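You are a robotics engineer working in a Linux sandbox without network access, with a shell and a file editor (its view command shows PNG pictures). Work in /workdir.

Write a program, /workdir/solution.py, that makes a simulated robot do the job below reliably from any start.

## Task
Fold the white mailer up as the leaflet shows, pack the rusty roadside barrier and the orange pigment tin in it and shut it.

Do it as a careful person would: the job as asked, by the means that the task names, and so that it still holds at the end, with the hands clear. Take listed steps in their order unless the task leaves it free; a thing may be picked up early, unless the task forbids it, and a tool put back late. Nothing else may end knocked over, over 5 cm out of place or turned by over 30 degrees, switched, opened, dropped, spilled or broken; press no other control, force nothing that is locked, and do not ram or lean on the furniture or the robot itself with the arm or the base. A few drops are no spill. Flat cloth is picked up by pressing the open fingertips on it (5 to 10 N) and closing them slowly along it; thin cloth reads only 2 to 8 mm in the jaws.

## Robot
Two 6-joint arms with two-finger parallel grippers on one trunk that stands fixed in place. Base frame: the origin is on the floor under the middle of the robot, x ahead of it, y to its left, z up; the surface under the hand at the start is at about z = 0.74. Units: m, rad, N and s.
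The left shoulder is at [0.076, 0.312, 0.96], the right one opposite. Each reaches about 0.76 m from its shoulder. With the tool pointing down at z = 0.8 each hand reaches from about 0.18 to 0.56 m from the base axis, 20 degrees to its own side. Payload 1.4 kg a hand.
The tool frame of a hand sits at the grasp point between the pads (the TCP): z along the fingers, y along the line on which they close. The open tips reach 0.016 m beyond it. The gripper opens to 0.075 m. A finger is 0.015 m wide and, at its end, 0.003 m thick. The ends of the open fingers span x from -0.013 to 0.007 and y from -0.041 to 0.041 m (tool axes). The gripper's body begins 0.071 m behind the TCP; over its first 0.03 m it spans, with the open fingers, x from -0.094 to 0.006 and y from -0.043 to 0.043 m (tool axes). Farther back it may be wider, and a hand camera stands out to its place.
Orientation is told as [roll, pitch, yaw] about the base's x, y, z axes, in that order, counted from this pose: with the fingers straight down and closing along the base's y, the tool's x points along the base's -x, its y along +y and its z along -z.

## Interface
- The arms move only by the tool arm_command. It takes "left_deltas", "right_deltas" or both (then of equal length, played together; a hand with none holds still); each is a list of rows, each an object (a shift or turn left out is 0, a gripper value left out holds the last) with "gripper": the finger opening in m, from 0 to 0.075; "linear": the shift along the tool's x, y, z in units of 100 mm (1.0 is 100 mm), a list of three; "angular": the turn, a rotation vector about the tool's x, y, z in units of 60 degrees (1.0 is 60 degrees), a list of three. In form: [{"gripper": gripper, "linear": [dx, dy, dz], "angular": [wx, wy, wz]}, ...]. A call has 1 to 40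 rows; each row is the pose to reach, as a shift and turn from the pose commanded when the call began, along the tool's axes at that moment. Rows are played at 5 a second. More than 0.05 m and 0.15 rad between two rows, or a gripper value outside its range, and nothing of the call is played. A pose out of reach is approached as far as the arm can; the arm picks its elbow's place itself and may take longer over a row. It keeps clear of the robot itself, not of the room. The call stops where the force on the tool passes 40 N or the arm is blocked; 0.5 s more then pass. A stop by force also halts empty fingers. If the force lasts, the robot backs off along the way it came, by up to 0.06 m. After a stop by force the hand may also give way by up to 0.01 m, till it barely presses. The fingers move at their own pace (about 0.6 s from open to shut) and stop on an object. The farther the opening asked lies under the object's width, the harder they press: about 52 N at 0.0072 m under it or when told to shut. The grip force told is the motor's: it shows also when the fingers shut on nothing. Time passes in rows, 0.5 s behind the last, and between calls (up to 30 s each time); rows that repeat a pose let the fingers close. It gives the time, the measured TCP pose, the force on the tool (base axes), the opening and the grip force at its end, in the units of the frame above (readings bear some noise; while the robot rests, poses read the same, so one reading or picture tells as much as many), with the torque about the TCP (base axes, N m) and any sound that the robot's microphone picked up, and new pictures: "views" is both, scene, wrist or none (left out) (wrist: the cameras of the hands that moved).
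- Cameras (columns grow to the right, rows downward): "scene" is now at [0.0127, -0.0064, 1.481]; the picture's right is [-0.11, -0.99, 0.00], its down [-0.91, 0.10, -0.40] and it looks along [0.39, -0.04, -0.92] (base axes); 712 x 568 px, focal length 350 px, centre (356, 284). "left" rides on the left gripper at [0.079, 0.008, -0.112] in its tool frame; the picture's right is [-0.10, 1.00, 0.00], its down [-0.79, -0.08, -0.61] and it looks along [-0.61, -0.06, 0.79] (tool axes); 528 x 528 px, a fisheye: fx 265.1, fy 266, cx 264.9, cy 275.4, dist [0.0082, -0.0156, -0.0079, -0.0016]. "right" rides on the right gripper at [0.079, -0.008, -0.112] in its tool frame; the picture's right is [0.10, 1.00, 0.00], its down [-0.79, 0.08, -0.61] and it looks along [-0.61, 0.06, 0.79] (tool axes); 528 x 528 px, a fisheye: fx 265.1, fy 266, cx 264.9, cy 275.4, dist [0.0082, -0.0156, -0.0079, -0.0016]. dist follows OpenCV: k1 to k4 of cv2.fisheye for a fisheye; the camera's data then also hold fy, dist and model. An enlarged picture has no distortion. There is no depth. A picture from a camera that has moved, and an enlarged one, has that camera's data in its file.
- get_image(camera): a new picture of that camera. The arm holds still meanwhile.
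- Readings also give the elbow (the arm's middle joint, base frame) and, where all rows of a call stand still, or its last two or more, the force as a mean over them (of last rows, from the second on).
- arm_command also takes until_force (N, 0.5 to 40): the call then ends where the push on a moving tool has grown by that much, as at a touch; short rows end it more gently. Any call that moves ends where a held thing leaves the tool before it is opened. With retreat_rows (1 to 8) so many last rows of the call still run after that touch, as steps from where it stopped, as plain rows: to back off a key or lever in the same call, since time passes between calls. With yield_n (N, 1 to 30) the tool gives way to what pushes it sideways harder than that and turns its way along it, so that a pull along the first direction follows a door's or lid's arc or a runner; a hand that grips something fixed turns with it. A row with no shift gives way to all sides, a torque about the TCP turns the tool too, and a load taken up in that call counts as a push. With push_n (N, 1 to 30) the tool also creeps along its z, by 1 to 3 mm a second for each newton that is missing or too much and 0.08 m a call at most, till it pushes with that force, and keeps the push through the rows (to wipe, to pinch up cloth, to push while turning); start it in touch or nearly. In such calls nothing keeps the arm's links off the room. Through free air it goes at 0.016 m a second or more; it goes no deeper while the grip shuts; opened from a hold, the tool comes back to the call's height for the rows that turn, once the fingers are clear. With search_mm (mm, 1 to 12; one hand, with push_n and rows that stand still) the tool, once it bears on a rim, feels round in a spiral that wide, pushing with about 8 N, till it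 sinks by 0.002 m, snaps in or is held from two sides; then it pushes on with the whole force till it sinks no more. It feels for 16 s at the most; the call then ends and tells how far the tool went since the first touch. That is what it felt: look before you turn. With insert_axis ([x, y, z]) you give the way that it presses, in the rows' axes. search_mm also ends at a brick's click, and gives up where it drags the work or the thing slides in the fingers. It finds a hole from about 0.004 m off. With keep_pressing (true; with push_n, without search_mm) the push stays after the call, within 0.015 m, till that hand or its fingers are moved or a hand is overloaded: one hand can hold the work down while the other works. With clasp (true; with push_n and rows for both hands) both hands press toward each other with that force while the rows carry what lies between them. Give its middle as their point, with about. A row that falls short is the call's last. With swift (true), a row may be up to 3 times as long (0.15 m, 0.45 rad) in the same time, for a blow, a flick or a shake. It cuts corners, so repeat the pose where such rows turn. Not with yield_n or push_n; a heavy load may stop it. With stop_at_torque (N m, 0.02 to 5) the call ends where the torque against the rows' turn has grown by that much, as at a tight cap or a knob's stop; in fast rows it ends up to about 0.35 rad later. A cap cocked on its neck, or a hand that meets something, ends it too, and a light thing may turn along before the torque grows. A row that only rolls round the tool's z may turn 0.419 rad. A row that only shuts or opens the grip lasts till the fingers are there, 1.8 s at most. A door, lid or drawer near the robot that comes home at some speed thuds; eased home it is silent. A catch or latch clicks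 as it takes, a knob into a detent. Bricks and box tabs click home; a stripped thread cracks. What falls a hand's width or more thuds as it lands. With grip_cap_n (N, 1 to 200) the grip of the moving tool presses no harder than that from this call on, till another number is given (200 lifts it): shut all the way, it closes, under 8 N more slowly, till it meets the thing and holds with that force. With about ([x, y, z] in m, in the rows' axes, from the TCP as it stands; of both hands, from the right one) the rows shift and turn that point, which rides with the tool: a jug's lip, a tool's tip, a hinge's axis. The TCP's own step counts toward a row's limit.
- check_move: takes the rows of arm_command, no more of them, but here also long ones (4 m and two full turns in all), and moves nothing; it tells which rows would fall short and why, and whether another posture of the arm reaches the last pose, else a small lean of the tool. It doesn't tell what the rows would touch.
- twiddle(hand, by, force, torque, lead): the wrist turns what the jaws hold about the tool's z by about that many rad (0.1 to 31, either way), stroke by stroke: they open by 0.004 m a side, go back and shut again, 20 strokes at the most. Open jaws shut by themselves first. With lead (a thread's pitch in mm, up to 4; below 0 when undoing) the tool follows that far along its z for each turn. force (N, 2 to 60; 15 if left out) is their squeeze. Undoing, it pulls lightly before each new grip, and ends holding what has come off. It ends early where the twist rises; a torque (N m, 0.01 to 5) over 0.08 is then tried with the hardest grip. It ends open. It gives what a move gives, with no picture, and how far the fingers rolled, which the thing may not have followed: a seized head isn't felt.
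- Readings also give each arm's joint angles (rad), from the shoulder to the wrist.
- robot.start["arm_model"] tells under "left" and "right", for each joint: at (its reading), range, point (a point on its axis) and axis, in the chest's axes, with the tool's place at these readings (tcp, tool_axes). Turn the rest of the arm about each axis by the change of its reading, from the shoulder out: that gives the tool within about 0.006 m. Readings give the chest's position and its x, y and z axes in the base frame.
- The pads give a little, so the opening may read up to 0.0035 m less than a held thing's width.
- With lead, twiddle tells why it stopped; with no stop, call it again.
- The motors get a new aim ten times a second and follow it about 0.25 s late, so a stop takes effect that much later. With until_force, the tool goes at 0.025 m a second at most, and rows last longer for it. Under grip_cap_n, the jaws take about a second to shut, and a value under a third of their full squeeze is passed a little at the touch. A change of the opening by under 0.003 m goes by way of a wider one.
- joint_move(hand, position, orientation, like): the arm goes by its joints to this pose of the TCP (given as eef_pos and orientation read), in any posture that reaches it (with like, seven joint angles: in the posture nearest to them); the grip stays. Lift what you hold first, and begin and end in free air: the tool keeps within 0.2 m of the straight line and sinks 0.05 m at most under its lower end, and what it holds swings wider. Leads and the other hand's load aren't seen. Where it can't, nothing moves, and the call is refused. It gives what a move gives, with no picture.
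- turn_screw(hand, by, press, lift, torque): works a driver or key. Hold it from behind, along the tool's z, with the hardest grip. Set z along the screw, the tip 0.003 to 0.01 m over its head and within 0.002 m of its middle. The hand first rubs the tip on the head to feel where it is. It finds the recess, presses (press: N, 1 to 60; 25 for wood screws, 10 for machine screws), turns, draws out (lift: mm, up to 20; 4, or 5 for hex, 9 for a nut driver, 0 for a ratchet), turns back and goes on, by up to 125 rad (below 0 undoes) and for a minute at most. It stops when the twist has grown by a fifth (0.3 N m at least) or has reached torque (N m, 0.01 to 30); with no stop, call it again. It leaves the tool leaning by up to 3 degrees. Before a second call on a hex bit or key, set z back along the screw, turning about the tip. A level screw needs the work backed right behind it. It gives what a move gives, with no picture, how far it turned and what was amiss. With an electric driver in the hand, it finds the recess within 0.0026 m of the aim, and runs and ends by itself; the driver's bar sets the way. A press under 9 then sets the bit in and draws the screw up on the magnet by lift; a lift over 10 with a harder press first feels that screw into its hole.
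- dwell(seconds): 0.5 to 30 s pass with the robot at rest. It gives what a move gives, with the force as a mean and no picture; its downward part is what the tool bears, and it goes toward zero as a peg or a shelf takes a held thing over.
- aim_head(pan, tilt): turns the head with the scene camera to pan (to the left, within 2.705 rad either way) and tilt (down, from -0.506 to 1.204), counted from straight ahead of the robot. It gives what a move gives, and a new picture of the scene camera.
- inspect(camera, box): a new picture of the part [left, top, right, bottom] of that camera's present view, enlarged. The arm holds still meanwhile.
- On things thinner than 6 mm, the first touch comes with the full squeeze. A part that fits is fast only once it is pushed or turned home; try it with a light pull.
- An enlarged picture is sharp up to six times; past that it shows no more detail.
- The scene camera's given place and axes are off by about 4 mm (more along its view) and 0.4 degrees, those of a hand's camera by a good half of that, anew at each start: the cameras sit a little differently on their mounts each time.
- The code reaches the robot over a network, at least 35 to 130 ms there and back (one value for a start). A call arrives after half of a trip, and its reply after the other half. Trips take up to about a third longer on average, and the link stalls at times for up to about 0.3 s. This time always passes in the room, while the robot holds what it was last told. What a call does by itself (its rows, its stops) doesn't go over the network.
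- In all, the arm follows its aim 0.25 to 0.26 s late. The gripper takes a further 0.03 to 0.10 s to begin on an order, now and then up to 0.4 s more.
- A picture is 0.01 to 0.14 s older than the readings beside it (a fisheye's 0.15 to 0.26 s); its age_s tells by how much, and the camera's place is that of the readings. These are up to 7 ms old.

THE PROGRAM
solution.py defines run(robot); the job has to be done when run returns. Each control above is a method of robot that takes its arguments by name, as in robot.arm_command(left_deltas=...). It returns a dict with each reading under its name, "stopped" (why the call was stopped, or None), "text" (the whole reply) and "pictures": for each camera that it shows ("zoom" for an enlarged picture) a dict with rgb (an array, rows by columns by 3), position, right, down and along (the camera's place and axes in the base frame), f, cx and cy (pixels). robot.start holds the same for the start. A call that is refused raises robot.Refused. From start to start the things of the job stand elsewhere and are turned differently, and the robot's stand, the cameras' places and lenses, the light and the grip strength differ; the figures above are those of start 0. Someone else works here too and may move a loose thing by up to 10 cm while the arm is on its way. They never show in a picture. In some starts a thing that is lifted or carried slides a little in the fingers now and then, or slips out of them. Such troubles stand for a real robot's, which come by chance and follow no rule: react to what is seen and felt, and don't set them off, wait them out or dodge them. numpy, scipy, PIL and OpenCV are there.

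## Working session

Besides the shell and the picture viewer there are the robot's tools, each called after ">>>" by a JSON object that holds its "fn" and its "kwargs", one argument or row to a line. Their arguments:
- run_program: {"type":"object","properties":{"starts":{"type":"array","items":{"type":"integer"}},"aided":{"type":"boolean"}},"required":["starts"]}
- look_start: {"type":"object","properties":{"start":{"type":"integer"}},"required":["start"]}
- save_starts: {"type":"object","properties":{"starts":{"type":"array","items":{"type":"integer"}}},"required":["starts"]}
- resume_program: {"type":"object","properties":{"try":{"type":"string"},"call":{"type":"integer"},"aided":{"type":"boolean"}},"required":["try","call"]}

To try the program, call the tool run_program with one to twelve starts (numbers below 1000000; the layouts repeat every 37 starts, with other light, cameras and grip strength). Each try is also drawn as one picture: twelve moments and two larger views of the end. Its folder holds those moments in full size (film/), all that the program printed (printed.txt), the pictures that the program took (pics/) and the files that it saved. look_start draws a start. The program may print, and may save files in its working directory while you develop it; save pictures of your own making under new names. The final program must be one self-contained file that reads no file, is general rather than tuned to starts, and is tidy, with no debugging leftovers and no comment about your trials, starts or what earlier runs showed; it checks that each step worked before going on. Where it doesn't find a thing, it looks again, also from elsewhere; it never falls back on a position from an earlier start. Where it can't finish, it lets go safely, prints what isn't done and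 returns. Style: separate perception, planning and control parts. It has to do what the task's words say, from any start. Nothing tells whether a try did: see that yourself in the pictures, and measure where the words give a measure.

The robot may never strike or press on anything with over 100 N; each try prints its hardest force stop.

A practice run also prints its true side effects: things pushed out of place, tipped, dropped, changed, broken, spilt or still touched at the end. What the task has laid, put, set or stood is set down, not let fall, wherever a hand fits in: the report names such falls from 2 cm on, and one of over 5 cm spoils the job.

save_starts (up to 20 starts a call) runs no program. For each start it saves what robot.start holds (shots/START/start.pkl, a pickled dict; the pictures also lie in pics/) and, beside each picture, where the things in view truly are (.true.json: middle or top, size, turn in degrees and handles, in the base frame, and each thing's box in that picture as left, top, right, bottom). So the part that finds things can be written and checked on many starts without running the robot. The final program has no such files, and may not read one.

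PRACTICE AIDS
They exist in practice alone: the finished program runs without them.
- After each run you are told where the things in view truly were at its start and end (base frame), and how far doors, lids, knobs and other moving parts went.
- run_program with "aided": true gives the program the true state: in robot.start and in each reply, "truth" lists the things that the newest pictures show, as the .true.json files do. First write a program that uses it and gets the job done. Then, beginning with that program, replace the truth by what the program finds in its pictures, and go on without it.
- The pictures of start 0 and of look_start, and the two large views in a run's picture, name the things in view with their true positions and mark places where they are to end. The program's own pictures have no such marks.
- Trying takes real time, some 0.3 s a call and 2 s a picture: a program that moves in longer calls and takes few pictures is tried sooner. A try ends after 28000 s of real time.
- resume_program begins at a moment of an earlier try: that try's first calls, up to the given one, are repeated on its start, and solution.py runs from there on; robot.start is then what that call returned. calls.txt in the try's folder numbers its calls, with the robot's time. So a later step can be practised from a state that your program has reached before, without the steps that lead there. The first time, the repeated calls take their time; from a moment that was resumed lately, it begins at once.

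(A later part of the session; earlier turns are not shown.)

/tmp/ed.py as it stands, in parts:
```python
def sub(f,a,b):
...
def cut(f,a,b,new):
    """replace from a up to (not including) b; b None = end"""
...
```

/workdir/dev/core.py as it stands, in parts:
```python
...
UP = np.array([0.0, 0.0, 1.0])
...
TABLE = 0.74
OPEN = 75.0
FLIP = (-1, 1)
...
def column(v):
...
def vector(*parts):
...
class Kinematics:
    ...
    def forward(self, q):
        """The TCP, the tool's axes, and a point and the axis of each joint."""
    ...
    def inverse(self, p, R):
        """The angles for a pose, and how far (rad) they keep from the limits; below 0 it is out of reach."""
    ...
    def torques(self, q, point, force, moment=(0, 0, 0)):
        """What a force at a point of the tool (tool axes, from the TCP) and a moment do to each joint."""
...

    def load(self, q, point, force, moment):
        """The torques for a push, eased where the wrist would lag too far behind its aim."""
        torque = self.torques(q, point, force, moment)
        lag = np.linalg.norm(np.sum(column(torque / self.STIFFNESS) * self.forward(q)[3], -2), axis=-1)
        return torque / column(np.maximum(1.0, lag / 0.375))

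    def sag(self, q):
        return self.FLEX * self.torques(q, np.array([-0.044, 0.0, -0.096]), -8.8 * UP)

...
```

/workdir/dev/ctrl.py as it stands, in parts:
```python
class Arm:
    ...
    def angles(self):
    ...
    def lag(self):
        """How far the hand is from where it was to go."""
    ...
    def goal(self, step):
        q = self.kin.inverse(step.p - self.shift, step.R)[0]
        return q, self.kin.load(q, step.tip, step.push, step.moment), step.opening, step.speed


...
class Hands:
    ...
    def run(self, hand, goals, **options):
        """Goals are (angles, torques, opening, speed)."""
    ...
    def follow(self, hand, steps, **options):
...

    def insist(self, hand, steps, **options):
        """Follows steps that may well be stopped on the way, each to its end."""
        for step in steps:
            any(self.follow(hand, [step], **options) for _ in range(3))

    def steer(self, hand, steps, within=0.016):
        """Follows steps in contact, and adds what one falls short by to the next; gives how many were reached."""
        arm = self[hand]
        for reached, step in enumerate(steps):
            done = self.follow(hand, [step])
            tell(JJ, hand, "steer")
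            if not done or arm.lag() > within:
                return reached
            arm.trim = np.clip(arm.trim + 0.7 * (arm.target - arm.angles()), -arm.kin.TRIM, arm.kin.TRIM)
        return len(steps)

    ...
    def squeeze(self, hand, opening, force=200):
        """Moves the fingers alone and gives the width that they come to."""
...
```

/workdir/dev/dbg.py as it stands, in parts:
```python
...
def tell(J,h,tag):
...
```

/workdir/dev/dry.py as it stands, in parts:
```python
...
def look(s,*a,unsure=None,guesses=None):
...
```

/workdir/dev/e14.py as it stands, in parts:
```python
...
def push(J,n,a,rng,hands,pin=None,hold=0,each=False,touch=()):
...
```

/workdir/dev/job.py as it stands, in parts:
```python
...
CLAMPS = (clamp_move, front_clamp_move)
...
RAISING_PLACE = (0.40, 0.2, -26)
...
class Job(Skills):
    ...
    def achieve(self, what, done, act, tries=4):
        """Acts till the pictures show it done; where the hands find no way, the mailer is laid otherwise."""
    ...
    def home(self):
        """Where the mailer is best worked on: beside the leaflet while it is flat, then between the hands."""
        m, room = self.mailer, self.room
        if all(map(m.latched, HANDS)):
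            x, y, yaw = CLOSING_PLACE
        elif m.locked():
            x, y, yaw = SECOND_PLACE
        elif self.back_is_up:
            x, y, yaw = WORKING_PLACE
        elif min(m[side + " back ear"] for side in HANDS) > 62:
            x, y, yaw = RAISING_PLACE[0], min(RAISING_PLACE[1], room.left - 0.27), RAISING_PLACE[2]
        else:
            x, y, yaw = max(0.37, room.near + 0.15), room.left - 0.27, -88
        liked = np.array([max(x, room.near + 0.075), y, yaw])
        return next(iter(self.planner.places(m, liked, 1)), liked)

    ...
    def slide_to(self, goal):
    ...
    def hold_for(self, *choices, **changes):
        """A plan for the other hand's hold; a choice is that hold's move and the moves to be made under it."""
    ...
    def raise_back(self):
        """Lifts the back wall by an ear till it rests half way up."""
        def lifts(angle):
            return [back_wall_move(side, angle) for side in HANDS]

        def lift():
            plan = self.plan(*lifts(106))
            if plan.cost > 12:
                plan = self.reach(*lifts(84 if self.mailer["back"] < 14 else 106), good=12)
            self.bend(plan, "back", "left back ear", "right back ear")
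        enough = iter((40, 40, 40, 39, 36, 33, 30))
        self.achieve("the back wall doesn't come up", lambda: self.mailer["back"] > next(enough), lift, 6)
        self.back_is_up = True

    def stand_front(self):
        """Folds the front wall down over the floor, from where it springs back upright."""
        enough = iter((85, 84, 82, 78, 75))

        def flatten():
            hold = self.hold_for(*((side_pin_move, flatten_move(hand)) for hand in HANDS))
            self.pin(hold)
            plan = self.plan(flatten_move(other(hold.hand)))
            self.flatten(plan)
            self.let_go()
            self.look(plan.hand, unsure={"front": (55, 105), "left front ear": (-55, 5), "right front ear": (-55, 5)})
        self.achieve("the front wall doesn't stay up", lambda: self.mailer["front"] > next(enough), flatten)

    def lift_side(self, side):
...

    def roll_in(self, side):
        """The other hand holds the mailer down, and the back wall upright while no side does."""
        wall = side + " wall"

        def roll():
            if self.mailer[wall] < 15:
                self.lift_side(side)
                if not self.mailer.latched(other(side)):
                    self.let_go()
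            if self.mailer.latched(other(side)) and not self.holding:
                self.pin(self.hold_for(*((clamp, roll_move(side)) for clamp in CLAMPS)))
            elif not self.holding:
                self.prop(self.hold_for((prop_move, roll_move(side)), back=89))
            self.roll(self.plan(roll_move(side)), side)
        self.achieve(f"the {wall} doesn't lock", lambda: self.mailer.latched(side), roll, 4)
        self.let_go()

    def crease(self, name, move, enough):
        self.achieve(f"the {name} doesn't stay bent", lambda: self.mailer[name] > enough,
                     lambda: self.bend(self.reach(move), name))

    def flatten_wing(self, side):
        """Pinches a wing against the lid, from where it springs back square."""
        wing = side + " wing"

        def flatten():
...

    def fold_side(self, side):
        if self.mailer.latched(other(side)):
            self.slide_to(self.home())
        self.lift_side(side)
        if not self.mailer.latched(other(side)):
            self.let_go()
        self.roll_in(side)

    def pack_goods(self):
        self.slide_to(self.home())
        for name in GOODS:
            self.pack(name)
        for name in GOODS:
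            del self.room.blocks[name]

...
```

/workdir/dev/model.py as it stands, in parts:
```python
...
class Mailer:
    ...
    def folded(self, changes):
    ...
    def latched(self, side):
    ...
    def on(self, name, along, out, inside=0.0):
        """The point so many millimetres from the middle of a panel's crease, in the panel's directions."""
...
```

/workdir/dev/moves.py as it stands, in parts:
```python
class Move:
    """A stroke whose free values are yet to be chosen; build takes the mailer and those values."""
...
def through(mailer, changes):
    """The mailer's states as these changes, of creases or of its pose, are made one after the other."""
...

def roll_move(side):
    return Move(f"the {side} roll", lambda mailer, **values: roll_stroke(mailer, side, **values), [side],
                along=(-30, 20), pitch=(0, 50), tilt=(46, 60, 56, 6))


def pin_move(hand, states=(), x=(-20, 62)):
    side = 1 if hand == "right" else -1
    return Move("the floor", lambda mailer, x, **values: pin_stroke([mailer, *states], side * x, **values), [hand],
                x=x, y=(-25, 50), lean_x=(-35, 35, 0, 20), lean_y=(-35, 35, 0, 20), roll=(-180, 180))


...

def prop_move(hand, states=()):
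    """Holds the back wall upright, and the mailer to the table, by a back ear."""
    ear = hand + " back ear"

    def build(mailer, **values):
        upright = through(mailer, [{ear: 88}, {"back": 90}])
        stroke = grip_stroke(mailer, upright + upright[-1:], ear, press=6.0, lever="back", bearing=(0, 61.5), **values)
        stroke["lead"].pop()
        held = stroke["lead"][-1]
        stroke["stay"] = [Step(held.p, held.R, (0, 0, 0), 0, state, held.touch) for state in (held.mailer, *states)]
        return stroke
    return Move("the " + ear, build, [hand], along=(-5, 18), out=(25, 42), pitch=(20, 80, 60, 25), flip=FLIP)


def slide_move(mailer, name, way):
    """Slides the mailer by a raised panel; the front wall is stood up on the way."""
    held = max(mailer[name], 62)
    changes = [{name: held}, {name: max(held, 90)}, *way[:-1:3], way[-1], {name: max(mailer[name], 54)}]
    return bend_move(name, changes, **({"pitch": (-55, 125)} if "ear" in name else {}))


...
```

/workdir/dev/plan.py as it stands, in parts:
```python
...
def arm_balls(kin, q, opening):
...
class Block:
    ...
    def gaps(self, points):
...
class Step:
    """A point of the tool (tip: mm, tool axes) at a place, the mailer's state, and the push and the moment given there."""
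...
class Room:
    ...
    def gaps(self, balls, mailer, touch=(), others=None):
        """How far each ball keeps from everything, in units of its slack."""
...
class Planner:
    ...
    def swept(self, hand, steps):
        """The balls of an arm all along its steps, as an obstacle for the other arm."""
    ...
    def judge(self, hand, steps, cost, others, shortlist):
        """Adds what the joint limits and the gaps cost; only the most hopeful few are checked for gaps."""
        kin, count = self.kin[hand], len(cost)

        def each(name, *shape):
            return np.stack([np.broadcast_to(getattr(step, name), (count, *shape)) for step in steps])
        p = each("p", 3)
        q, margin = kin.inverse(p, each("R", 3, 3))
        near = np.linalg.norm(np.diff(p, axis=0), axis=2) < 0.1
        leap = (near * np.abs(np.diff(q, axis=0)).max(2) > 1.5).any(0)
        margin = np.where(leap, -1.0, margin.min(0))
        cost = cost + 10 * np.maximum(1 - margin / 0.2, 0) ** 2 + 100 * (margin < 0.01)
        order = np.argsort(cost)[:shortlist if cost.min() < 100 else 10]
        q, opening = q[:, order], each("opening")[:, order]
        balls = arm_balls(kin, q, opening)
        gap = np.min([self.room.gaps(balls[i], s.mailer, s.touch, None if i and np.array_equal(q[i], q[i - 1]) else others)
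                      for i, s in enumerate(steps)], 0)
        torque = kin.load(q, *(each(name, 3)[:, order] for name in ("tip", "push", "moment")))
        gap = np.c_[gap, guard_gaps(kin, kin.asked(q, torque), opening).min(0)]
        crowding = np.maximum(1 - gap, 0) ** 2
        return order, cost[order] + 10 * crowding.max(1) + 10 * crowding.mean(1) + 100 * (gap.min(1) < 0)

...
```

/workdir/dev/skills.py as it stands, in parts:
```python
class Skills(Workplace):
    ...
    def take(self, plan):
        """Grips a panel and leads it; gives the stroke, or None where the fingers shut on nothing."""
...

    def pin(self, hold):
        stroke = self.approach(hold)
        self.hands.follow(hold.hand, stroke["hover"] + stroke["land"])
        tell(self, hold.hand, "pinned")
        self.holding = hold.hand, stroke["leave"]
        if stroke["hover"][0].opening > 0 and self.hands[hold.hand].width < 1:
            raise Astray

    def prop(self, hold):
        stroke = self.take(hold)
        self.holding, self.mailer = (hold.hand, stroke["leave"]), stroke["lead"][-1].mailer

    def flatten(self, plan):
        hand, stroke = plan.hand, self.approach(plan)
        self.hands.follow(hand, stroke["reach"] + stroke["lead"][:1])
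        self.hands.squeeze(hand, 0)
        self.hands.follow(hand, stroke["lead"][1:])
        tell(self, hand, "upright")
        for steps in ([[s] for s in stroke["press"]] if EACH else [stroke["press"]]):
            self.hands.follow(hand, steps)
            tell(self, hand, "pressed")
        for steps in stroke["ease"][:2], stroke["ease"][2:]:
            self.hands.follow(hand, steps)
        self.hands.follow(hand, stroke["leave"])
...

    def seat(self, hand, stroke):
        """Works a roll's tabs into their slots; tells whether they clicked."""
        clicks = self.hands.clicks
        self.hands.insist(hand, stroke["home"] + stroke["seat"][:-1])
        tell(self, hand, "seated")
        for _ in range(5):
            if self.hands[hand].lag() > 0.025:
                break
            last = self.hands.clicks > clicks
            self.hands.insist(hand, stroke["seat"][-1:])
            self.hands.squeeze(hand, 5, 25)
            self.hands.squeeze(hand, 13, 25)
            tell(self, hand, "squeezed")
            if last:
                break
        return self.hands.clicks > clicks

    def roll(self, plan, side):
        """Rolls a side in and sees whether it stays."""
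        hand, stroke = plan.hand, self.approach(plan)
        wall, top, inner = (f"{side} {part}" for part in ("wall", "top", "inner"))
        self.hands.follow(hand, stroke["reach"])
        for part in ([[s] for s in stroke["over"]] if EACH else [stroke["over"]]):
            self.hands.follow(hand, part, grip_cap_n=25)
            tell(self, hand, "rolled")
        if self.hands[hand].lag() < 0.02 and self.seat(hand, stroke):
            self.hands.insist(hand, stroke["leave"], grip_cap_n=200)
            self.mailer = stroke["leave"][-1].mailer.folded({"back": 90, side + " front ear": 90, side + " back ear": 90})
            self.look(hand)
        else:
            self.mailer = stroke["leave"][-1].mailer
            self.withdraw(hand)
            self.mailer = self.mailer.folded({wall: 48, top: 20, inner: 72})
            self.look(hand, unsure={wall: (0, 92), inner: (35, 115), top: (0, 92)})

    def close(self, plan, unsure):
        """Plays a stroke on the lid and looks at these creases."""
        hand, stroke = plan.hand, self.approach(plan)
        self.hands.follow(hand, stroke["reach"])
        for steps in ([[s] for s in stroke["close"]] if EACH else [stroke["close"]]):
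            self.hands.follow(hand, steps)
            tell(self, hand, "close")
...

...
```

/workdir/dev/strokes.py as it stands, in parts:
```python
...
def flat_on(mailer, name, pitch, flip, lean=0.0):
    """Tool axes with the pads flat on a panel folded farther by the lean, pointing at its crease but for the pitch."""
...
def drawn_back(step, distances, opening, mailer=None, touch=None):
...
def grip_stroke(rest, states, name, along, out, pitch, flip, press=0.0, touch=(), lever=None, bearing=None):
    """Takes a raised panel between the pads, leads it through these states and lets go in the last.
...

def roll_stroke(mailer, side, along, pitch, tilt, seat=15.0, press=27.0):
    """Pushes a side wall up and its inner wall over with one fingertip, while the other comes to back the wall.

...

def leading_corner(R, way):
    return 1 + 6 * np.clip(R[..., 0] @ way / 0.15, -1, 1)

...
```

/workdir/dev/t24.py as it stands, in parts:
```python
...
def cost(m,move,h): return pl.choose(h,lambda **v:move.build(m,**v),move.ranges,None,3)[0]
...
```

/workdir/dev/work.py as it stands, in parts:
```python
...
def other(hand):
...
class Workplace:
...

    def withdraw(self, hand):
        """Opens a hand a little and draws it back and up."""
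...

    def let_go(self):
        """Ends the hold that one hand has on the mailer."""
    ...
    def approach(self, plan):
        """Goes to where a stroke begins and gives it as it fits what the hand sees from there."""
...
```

```bash
cd /workdir; cat > /tmp/p.py <<'EOF'
from ed import *
cut('core.py','    def load(self','    def sag(','''    def excess(self, q, torque):
        """How many times farther these torques would leave the tool behind its aim than the robot puts up with."""
        p, _, points, axes = self.forward(q)
        turns = column(torque / self.STIFFNESS) * axes
        shift = np.sum(np.cross(turns, p[..., None, :] - points), -2)
        return np.maximum(np.linalg.norm(turns.sum(-2), axis=-1) / 0.36, np.linalg.norm(shift, axis=-1) / 0.118)

    def load(self, q, point, force, moment):
        """The torques for a push, eased where it is too much, and by what factor."""
        torque = self.torques(q, point, force, moment)
        easing = np.maximum(1.0, self.excess(q, torque))
        return torque / column(easing), easing

''')
sub('ctrl.py','self.kin.load(q, step.tip, step.push, step.moment), step','self.kin.load(q, step.tip, step.push, step.moment)[0], step')
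sub('plan.py','        torque = kin.load(q,','        torque, easing = kin.load(q,')
sub('plan.py','''        return order, cost[order] + 10 * crowding.max(1)''','''        cost = cost[order] + 20 * (1 - 1 / easing.max(0))
        return order, cost + 10 * crowding.max(1)''')
cut('strokes.py','def roll_stroke(','def leading_corner','''def roll_stroke(mailer, side, along, pitch, tilt, press=27.0):
    """Pushes a side wall up and its inner wall over with one fingertip, while the other comes to back the wall.

    Then the hand slides straight down till its body bears on the roll, and presses the tabs into their slots.
    """
    wall, top, roll = (f"{side} {part}" for part in ("wall", "top", "inner"))
    touch = wall, top, roll, side + " front ear", side + " back ear"
    flip, slant = 1 if side == "right" else -1, 46.5
    low, rest, home = mailer[wall], mailer[roll], mailer.folded({wall: 90, top: 90, roll: 90})

    def step(raised, rolled, lean, opening, out=39, push=(0, 0), share=0.0):
        state = mailer.folded({wall: raised, top: 0, roll: rolled})
        R = flat_on(state, wall, pitch + share * (slant - pitch), flip, 90 - lean - raised)
        return Step(state.on(roll, along, out, -1.5), R, vector(5, flip * opening / 2, 16), opening, state, touch,
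                    push[0] * mailer.way(-flip, 0) - push[1] * UP, 0.05)

    def seated(height, force, opening, backing=True):
        place = home.on(wall, along - 63.5, 66.5 + height, opening / 2 - 1.6 if backing else 3.4)
        return Step(place, flat_on(home, wall, slant, flip), (3, 0, -71), opening, home,
                    (*touch, "floor", "table", *(name + "!" for name in (*touch, "front"))), -force * UP, 0.04)
    return {"reach": drawn_back(step(low, rest, tilt, 20, 17), (45, 28, 12, 0), 20),
            "up": [step(low + 18, rest + 4, tilt, 20, 18, (1.5, 0)), step(low / 3 + 46, rest + 8, tilt, 34, 26, (1.5, 0)),
                   step(70, rest + 10, tilt / 2 + 23, 48, 33, (1.5, 0)), step(83, rest / 2 + 42, 45, 60, 38, (1.5, 0.5))],
            "over": [step(88, 92, 34, 51, push=(2, 1.5)), step(88, 110, 16, 42, push=(2, 3), share=0.3),
                     step(88, 128, 0, 35, push=(1.5, 3.5), share=0.7), step(89, 145, 0, 27, push=(1.5, 4), share=1)],
            "down": [seated(14, 5, 27), seated(3, 6, 27)],
            "crease": [seated(2, press / 2, 27), seated(0, press * 0.9, 27)],
            "ease": [seated(3, 2, 27), seated(3, 2, 27, False)],
            "seat": [seated(2, press / 2, 10.4), seated(0, press, 10.4)],
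            "leave": [seated(height, 0, 28, False) for height in (8, 40, 85)]}


''')
cut('moves.py','def roll_move(','def pin_move','''def roll_move(side):
    return Move(f"the {side} roll", lambda mailer, **values: roll_stroke(mailer, side, **values), [side],
                along=(12, 22, 15, 6), pitch=(0, 50, 40, 25), tilt=(46, 60, 56, 6))


''')
cut('moves.py','def prop_move(','def slide_move','''def prop_move(hand, states=()):
    """Holds the mailer to the table by a back ear, with the back wall at first ajar and then upright."""
    ear = hand + " back ear"

    def build(mailer, **values):
        def leading(*changes):
            way = through(mailer, changes)
            stroke = grip_stroke(mailer, way + way[-1:], ear, press=6.0, lever="back", bearing=(0, 61.5), **values)
            return stroke["reach"], stroke["lead"][:-1], stroke["leave"]
        reach, ajar, _ = leading({ear: 88}, {"back": 68})
        _, upright, leave = leading({ear: 88, "back": 68}, {"back": 89})
        lowered = grip_stroke(mailer, through(mailer, [{ear: 88, "back": 70}, {"back": mailer["back"] + 6}]), ear, **values)
        stay = [Step(upright[-1].p, upright[-1].R, (0, 0, 0), 0, state, upright[-1].touch) for state in (upright[-1].mailer, *states)]
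        return {"reach": reach, "lead": ajar, "rise": upright[1:], "stay": stay, "leave": leave,
                "lower": lowered["lead"] + lowered["leave"]}
    return Move("the " + ear, build, [hand], along=(-5, 18), out=(25, 42), pitch=(20, 80, 60, 25), flip=FLIP)


''')
cut('skills.py','    def pin(self','    def flatten(self','''    def pin(self, hold):
        stroke = self.approach(hold)
        landed = self.hands.follow(hold.hand, stroke["hover"] + stroke["land"])
        tell(self, hold.hand, "pinned")
        self.holding = hold.hand, stroke["leave"]
        if not landed or (stroke["hover"][0].opening > 0 and self.hands[hold.hand].width < 1):
            raise Astray

    def prop(self, hold):
        stroke = self.take(hold)
        self.holding, self.mailer = (hold.hand, stroke["lower"]), stroke["lead"][-1].mailer
        return stroke

''')
cut('skills.py','    def seat(self','    def close(self','''    def seat(self, hand, stroke):
        """Works a roll's tabs into their slots: the fingers bring them over the slots while nothing presses on them."""
        hands, clicks = self.hands, self.hands.clicks
        hands.insist(hand, stroke["down"])
        tell(self, hand, "down")
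        for attempt in range(4):
            if attempt % 2:
                hands.insist(hand, stroke["ease"][:1] + stroke["crease"])
                tell(self, hand, "creased")
            hands.insist(hand, stroke["ease"][0 if attempt < 2 or attempt % 2 else 1:])
            width = hands.squeeze(hand, 5, 6)
            tell(self, hand, "narrow")
            if not 7.5 < width < 16 or hands[hand].lag() > 0.025:
                break
            hands.squeeze(hand, stroke["seat"][0].opening, 25)
            tell(self, hand, "loose")
            hands.insist(hand, stroke["seat"])
            tell(self, hand, "pressed")
            for opening in (5, 13, 5, 13):
                if hands.clicks == clicks or opening > 5:
                    hands.squeeze(hand, opening, 20)
                    tell(self, hand, f"o{opening}")
            if hands.clicks > clicks:
                return True
        return False

    def roll(self, plan, side, prop=None):
        """Rolls a side in and sees whether it stays; a prop brings the back wall upright once the side is up."""
        hand, stroke = plan.hand, self.approach(plan)
        wall, top, inner = (f"{side} {part}" for part in ("wall", "top", "inner"))
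        self.hands.follow(hand, stroke["reach"])
        self.hands.insist(hand, stroke["up"], together=True, grip_cap_n=25)
        tell(self, hand, "up")
        if prop:
            self.hands.follow(other(hand), prop["rise"])
            tell(self, other(hand), "risen")
            self.mailer = self.mailer.folded({"back": 89})
        self.hands.insist(hand, stroke["over"], together=True)
        tell(self, hand, "over")
        if self.hands[hand].lag() < 0.02 and self.seat(hand, stroke):
            self.hands.insist(hand, stroke["leave"], grip_cap_n=200)
        else:
            self.withdraw(hand, 22)
        tell(self, hand, "left")
        ears = {f"{side} {end} ear": 82 for end in ("front", "back")}
        locked = self.mailer.folded({name: 90 for name in (wall, top, inner, *ears)})
        self.look(hand, guesses=[(locked, {"front": (75, 90)}),
                                 (self.mailer.folded({wall: 50, top: 25, inner: 75, **ears}), {wall: (0, 80), inner: (30, 120), top: (0, 60)})])
        if prop and self.mailer.latched(side):
            self.holding = other(hand), prop["leave"]

''')
cut('ctrl.py','    def insist(','    def steer(','''    def insist(self, hand, steps, together=False, **options):
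        """Follows steps that may well be stopped on the way, each to its end, and with less force each time."""
        arm = self[hand]
        if together and self.follow(hand, steps, **options):
            return
        first = np.argmin([np.linalg.norm(step.p - arm.place()) for step in steps]) if together else 0
        for step in steps[first:]:
            q, torque, *rest = arm.goal(step)
            any(self.run(hand, [(q, torque * share, *rest)], **options) for share in (1, 0.92, 0.8))

''')
cut('work.py','    def withdraw(','    def let_go','''    def withdraw(self, hand, wider=14):
        """Opens a hand that is near the mailer a little, and draws it back and up."""
        arm = self.hands[hand]
        p, R = arm.kin.forward(arm.angles())[:2]
        if p[2] < TABLE + 0.11 or self.room.gaps(arm_balls(arm.kin, arm.angles(), arm.width), self.mailer).min() < 3:
            way = [Step(p + shift, R, (0, 0, 0), min(arm.width + wider, OPEN), None)
                   for shift in (0 * UP, -0.03 * R[:, 2], -0.05 * R[:, 2] + 0.05 * UP)]
            arm.shift = np.zeros(3)
            self.hands.insist(hand, [step for step in way if arm.kin.inverse(step.p, R)[1] > 0] or way[:1], grip_cap_n=200)

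''')
cut('job.py','    def roll_in(','    def crease(','''    def roll_in(self, side):
        """The other hand holds the mailer down, and the back wall upright while no side does."""
        wall, first = side + " wall", not self.mailer.latched(other(side))

        def roll_propped():
            self.lift_side(side)
            self.let_go()
            hold, rest = self.hold_for((prop_move, roll_move(side)), back=89), self.mailer["back"]
            prop = self.prop(hold)
            plan = self.plan(roll_move(side), mailer=self.mailer.folded({"back": 89}), beside=self.planner.swept(hold.hand, prop["rise"]))
            self.roll(plan, side, prop)
            self.let_go()
            if not self.mailer.latched(side):
                self.mailer = self.mailer.folded({"back": rest, other(side) + " back ear": 76})
                self.look(hold.hand, unsure={"back": (15, 50), wall: (0, 80), side + " back ear": (55, 90)})

        def roll_clamped():
            self.lift_side(side)
            if not self.holding:
                self.pin(self.hold_for(*((clamp, roll_move(side)) for clamp in CLAMPS)))
            self.roll(self.plan(roll_move(side)), side)
        self.achieve(f"the {wall} doesn't lock", lambda: self.mailer.latched(side), roll_propped if first else roll_clamped, 5)
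        self.let_go()

''')
cut('job.py','    def fold_side(','    def pack_goods','''    def fold_side(self, side):
        if self.mailer.latched(other(side)):
            self.slide_to(self.home())
        self.roll_in(side)

''')
sub('job.py','x, y, yaw = RAISING_PLACE[0], min(','x, y, yaw = max(RAISING_PLACE[0], room.near + 0.135), min(')
sub('job.py','iter((40, 40, 40, 39, 36, 33, 30))','iter((36, 36, 35, 34, 32, 30, 28))')
sub('job.py','iter((85, 84, 82, 78, 75))','iter((76, 76, 74, 72, 70))')
EOF
PYTHONPATH=dev python3 /tmp/p.py; grep -n "\.load(" dev/{why,plan,ctrl,work,skills,eyes}.py; ./mkd.sh e27; cat dev/dry.py | cut -c1-220; cat dev/why.py | cut -c1-200
```

```text
dev/why.py:17:            gg=guard_gaps(kin,kin.asked(q,kin.load(q,s.tip,s.push,s.moment)),s.opening)
dev/plan.py:194:        torque, easing = kin.load(q, *(each(name, 3)[:, order] for name in ("tip", "push", "moment")))
dev/ctrl.py:40:        return q, self.kin.load(q, step.tip, step.push, step.moment)[0], step.opening, step.speed
"""dry.py start [from-stage]: whole job with perfect arms on a saved layout"""
import sys,os,time,json; S=int(sys.argv[1]); os.makedirs(f'/tmp/dry{S}',exist_ok=True); os.chdir(f'/tmp/dry{S}')
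src=open('/workdir/solution.py').read().replace("_log=open('log.txt','w')","_log=sys.stdout").replace("import builtins, pickle","import sys, builtins, pickle")
exec(src); exec(open('/workdir/dev/why.py').read()); register()
st=pickle.load(open(f'/workdir/shots/{S}/start.pkl','rb')); T={x['name']:x for x in json.load(open(f'/workdir/shots/{S}/pics/000_scene.true.json'))['things']}
class R: start=st; Refused=Exception
SPY=Spy(R)
def play(s,h,rows,**o):
    a=s[h]; *a.aim,a.opening=rows[-1]; a.adrift=False
    a.width={40:68}.get(round(a.opening),max(a.opening,3)) if not getattr(s,'has',0) else max(s.has,a.opening)
    a.measured=a.target-a.kin.offsets-a.kin.sag(a.target)+a.kin.FLEX*a.torque; a.pose=a.kin.forward(a.measured)[:2]; SPY.t+=0.2*len(rows)+0.6; SPY.n+=1
    s.clicks+=1; return True
Hands.play=play; tell=lambda *a:None; snap=tell; _print=print
def print(*a,**k):
    if not str(a[0]).startswith('  left at'): _print(*a,**k)
def look(s,*a,unsure=None,guesses=None):
    if guesses: s.mailer=guesses[0][0]
Job.look=look; Job.find_goods=lambda s,n:None; Job.spot=lambda s,n,v,near,w:Block(near.centre,GOODS[n],near.yaw if near.yaw or n=='tin' else s.byaw); Eyes.wrist=lambda s,h:None
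Job.find_again=lambda s:(_print('  !! again'),s.clear_hands())
carry=Job.carry
def carry2(s,plan,name):
    s.hands.has=GOODS[name][1]/MM; y=plan(s.mailer)['set'][-1].R[:,1]; s.byaw=np.arctan2(-y[0],y[1])
    try: carry(s,plan,name)
    finally: s.hands.has=0
Job.carry=carry2
so=Job.set_out
def so2(s,plan):
    m=s.mailer; _print(f"{plan.move.what[4:].replace('edge of the ','^').replace('left ','L').replace('right ','R')}:{plan.hand[0].upper()}{plan.cost:.0f}",end=' ')
    if plan.cost>float(os.environ.get('WHY',1e9)): _print(f'@{m.origin[:2]} {m.yaw:.0f}\n'+why(s.planner,plan.hand,plan(m),s.obstacle(plan.hand) if s.holding else None))
    so(s,plan)
Job.set_out=so2
sl=Job.slide_to
def sl2(s,goal):
    if not s.lies_at(goal): _print(f'>({goal[0]:.2f},{goal[1]:.2f},{goal[2]:.0f})',end=' ')
    sl(s,goal)
Job.slide_to=sl2
names=[n for n,_ in STAGES]
if len(sys.argv)>2:
    J=pickle.load(open(sys.argv[2]+'.pkl','rb')); first=names.index(sys.argv[2])+1; J.planner.random=np.random.default_rng(1)
else:
    J=Job(SPY); first=2; v=View(st['pictures']['scene']); top=Overhead(v,(0.1,-0.6),(0.95,0.75),0.005); J.wood=wood_colour(top); room=J.room
    room.near,room.far,room.right,room.left=tb=find_table(top,J.wood); room.far=room.near+0.59
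    t=T['white mailer']; J.mailer=Mailer([0,0,0],np.eye(3)).laid(*t['centre'][:2],t['yaw'])
    room.blocks["next table"]=Block((0.6,room.right-0.33,TABLE),(0.8,0.6,0.18))
    lf=find_leaflet(top,J.wood,tb,covered_by(J.mailer,v,top,0.02))
    room.blocks['leaflet']=lf or leaflet_at(room.near+0.36,room.right+0.45,0.0)
    for n,k in (('barrier','rusty roadside barrier'),('tin','orange pigment tin')): room.blocks[n]=good_at(n,*T[k]['centre'][:2],np.radians(T[k]['yaw'])*(n=='barrier')+1e-6*(n=='barrier'))
    for h in HANDS: J.park(h)
J.hands.robot=J.eyes.robot=None; J.hands.reply=None; goods=lambda J:0; t0=time.time()
_print(f'#{S} table',np.round([J.room.near,J.room.right,J.room.left],2),est_line(J.mailer))
for n,f in STAGES[first:]:
    _print(f' {n}:',end=' ')
    try: f(J)
    except Exception as e: _print('FAIL',repr(e) if isinstance(e,Stuck) else traceback.format_exc()[-700:],est_line(J.mailer)); break
    _print(f'[{time.time()-t0:.0f}s cpu, {SPY.t:.0f}s]'); pickle.dump(J,open(n+'.pkl','wb'))
def why(pl,hand,stroke,others=None):
    """per step: tightest joint, tightest gap"""
    kin=pl.kin[hand]; out=[]
    for part,steps in stroke.items():
        row=[]
        for s in steps:
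            q,mg=kin.inverse(s.p,s.R); d=np.minimum(q-kin.LOW,kin.HIGH-q); j=d.argmin()
            b=arm_balls(kin,q,s.opening); g=pl.room.gaps(b,s.mailer,s.touch,others); i=g.argmin()
            t=''
            if mg<0.15: t+=f"J{j+1}={np.degrees(q[j]):.0f}" if d[j]<=mg+1e-9 else f"far{mg:.2f}"
            if g[i]<0.7:
                who='finger' if FINGERS[i] else 'link' if i>=len(HAND) else 'cam' if HAND[i,0]>0.01 else 'body'
                cg=card_gaps(s.mailer,b[i:i+1])[:,0]; cg[[INDEX[n] for n in s.touch if n in INDEX]]+=FINGERS[i]; cg[[INDEX[n[:-5]] for n in s.touch if n.endswith(' face')]]+=TIPS[i]
                c={PANELS[cg.argmin()].name:cg.min(),'table':b[i,2]-TABLE+(FINGERS[i] and 'table' in s.touch),'trunk':min(k.gaps(b[i]) for k in TRUNK),**{k:v.gaps(b[i]) for k,v in pl.room.blocks.items
                k=min(c,key=c.get); k=k if (c[k]-RADII[i])/SLACK[i]<g[i]+0.05 else 'arm'
                t+=f" {who}/{k}:{g[i]:.1f}"
            gg=guard_gaps(kin,kin.asked(q,kin.load(q,s.tip,s.push,s.moment)),s.opening)
            if gg<0.7: t+=f' guard:{gg:.1f}'
            row.append(t or '.')
        out.append(part+': '+', '.join(row))
    return '\n'.join(out)
```

```bash
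cd /workdir && wc -l dev/{core,model,vision,survey,plan,strokes,moves,ctrl,eyes,work,skills,job,dbg,e27,dry,why,scan}.py
```

```text
   153 dev/core.py
   176 dev/model.py
   226 dev/vision.py
   162 dev/survey.py
   306 dev/plan.py
   277 dev/strokes.py
   195 dev/moves.py
   151 dev/ctrl.py
   145 dev/eyes.py
   231 dev/work.py
   214 dev/skills.py
   262 dev/job.py
   110 dev/dbg.py
     7 dev/e27.py
    55 dev/dry.py
    21 dev/why.py
    27 dev/scan.py
  2718 total
```

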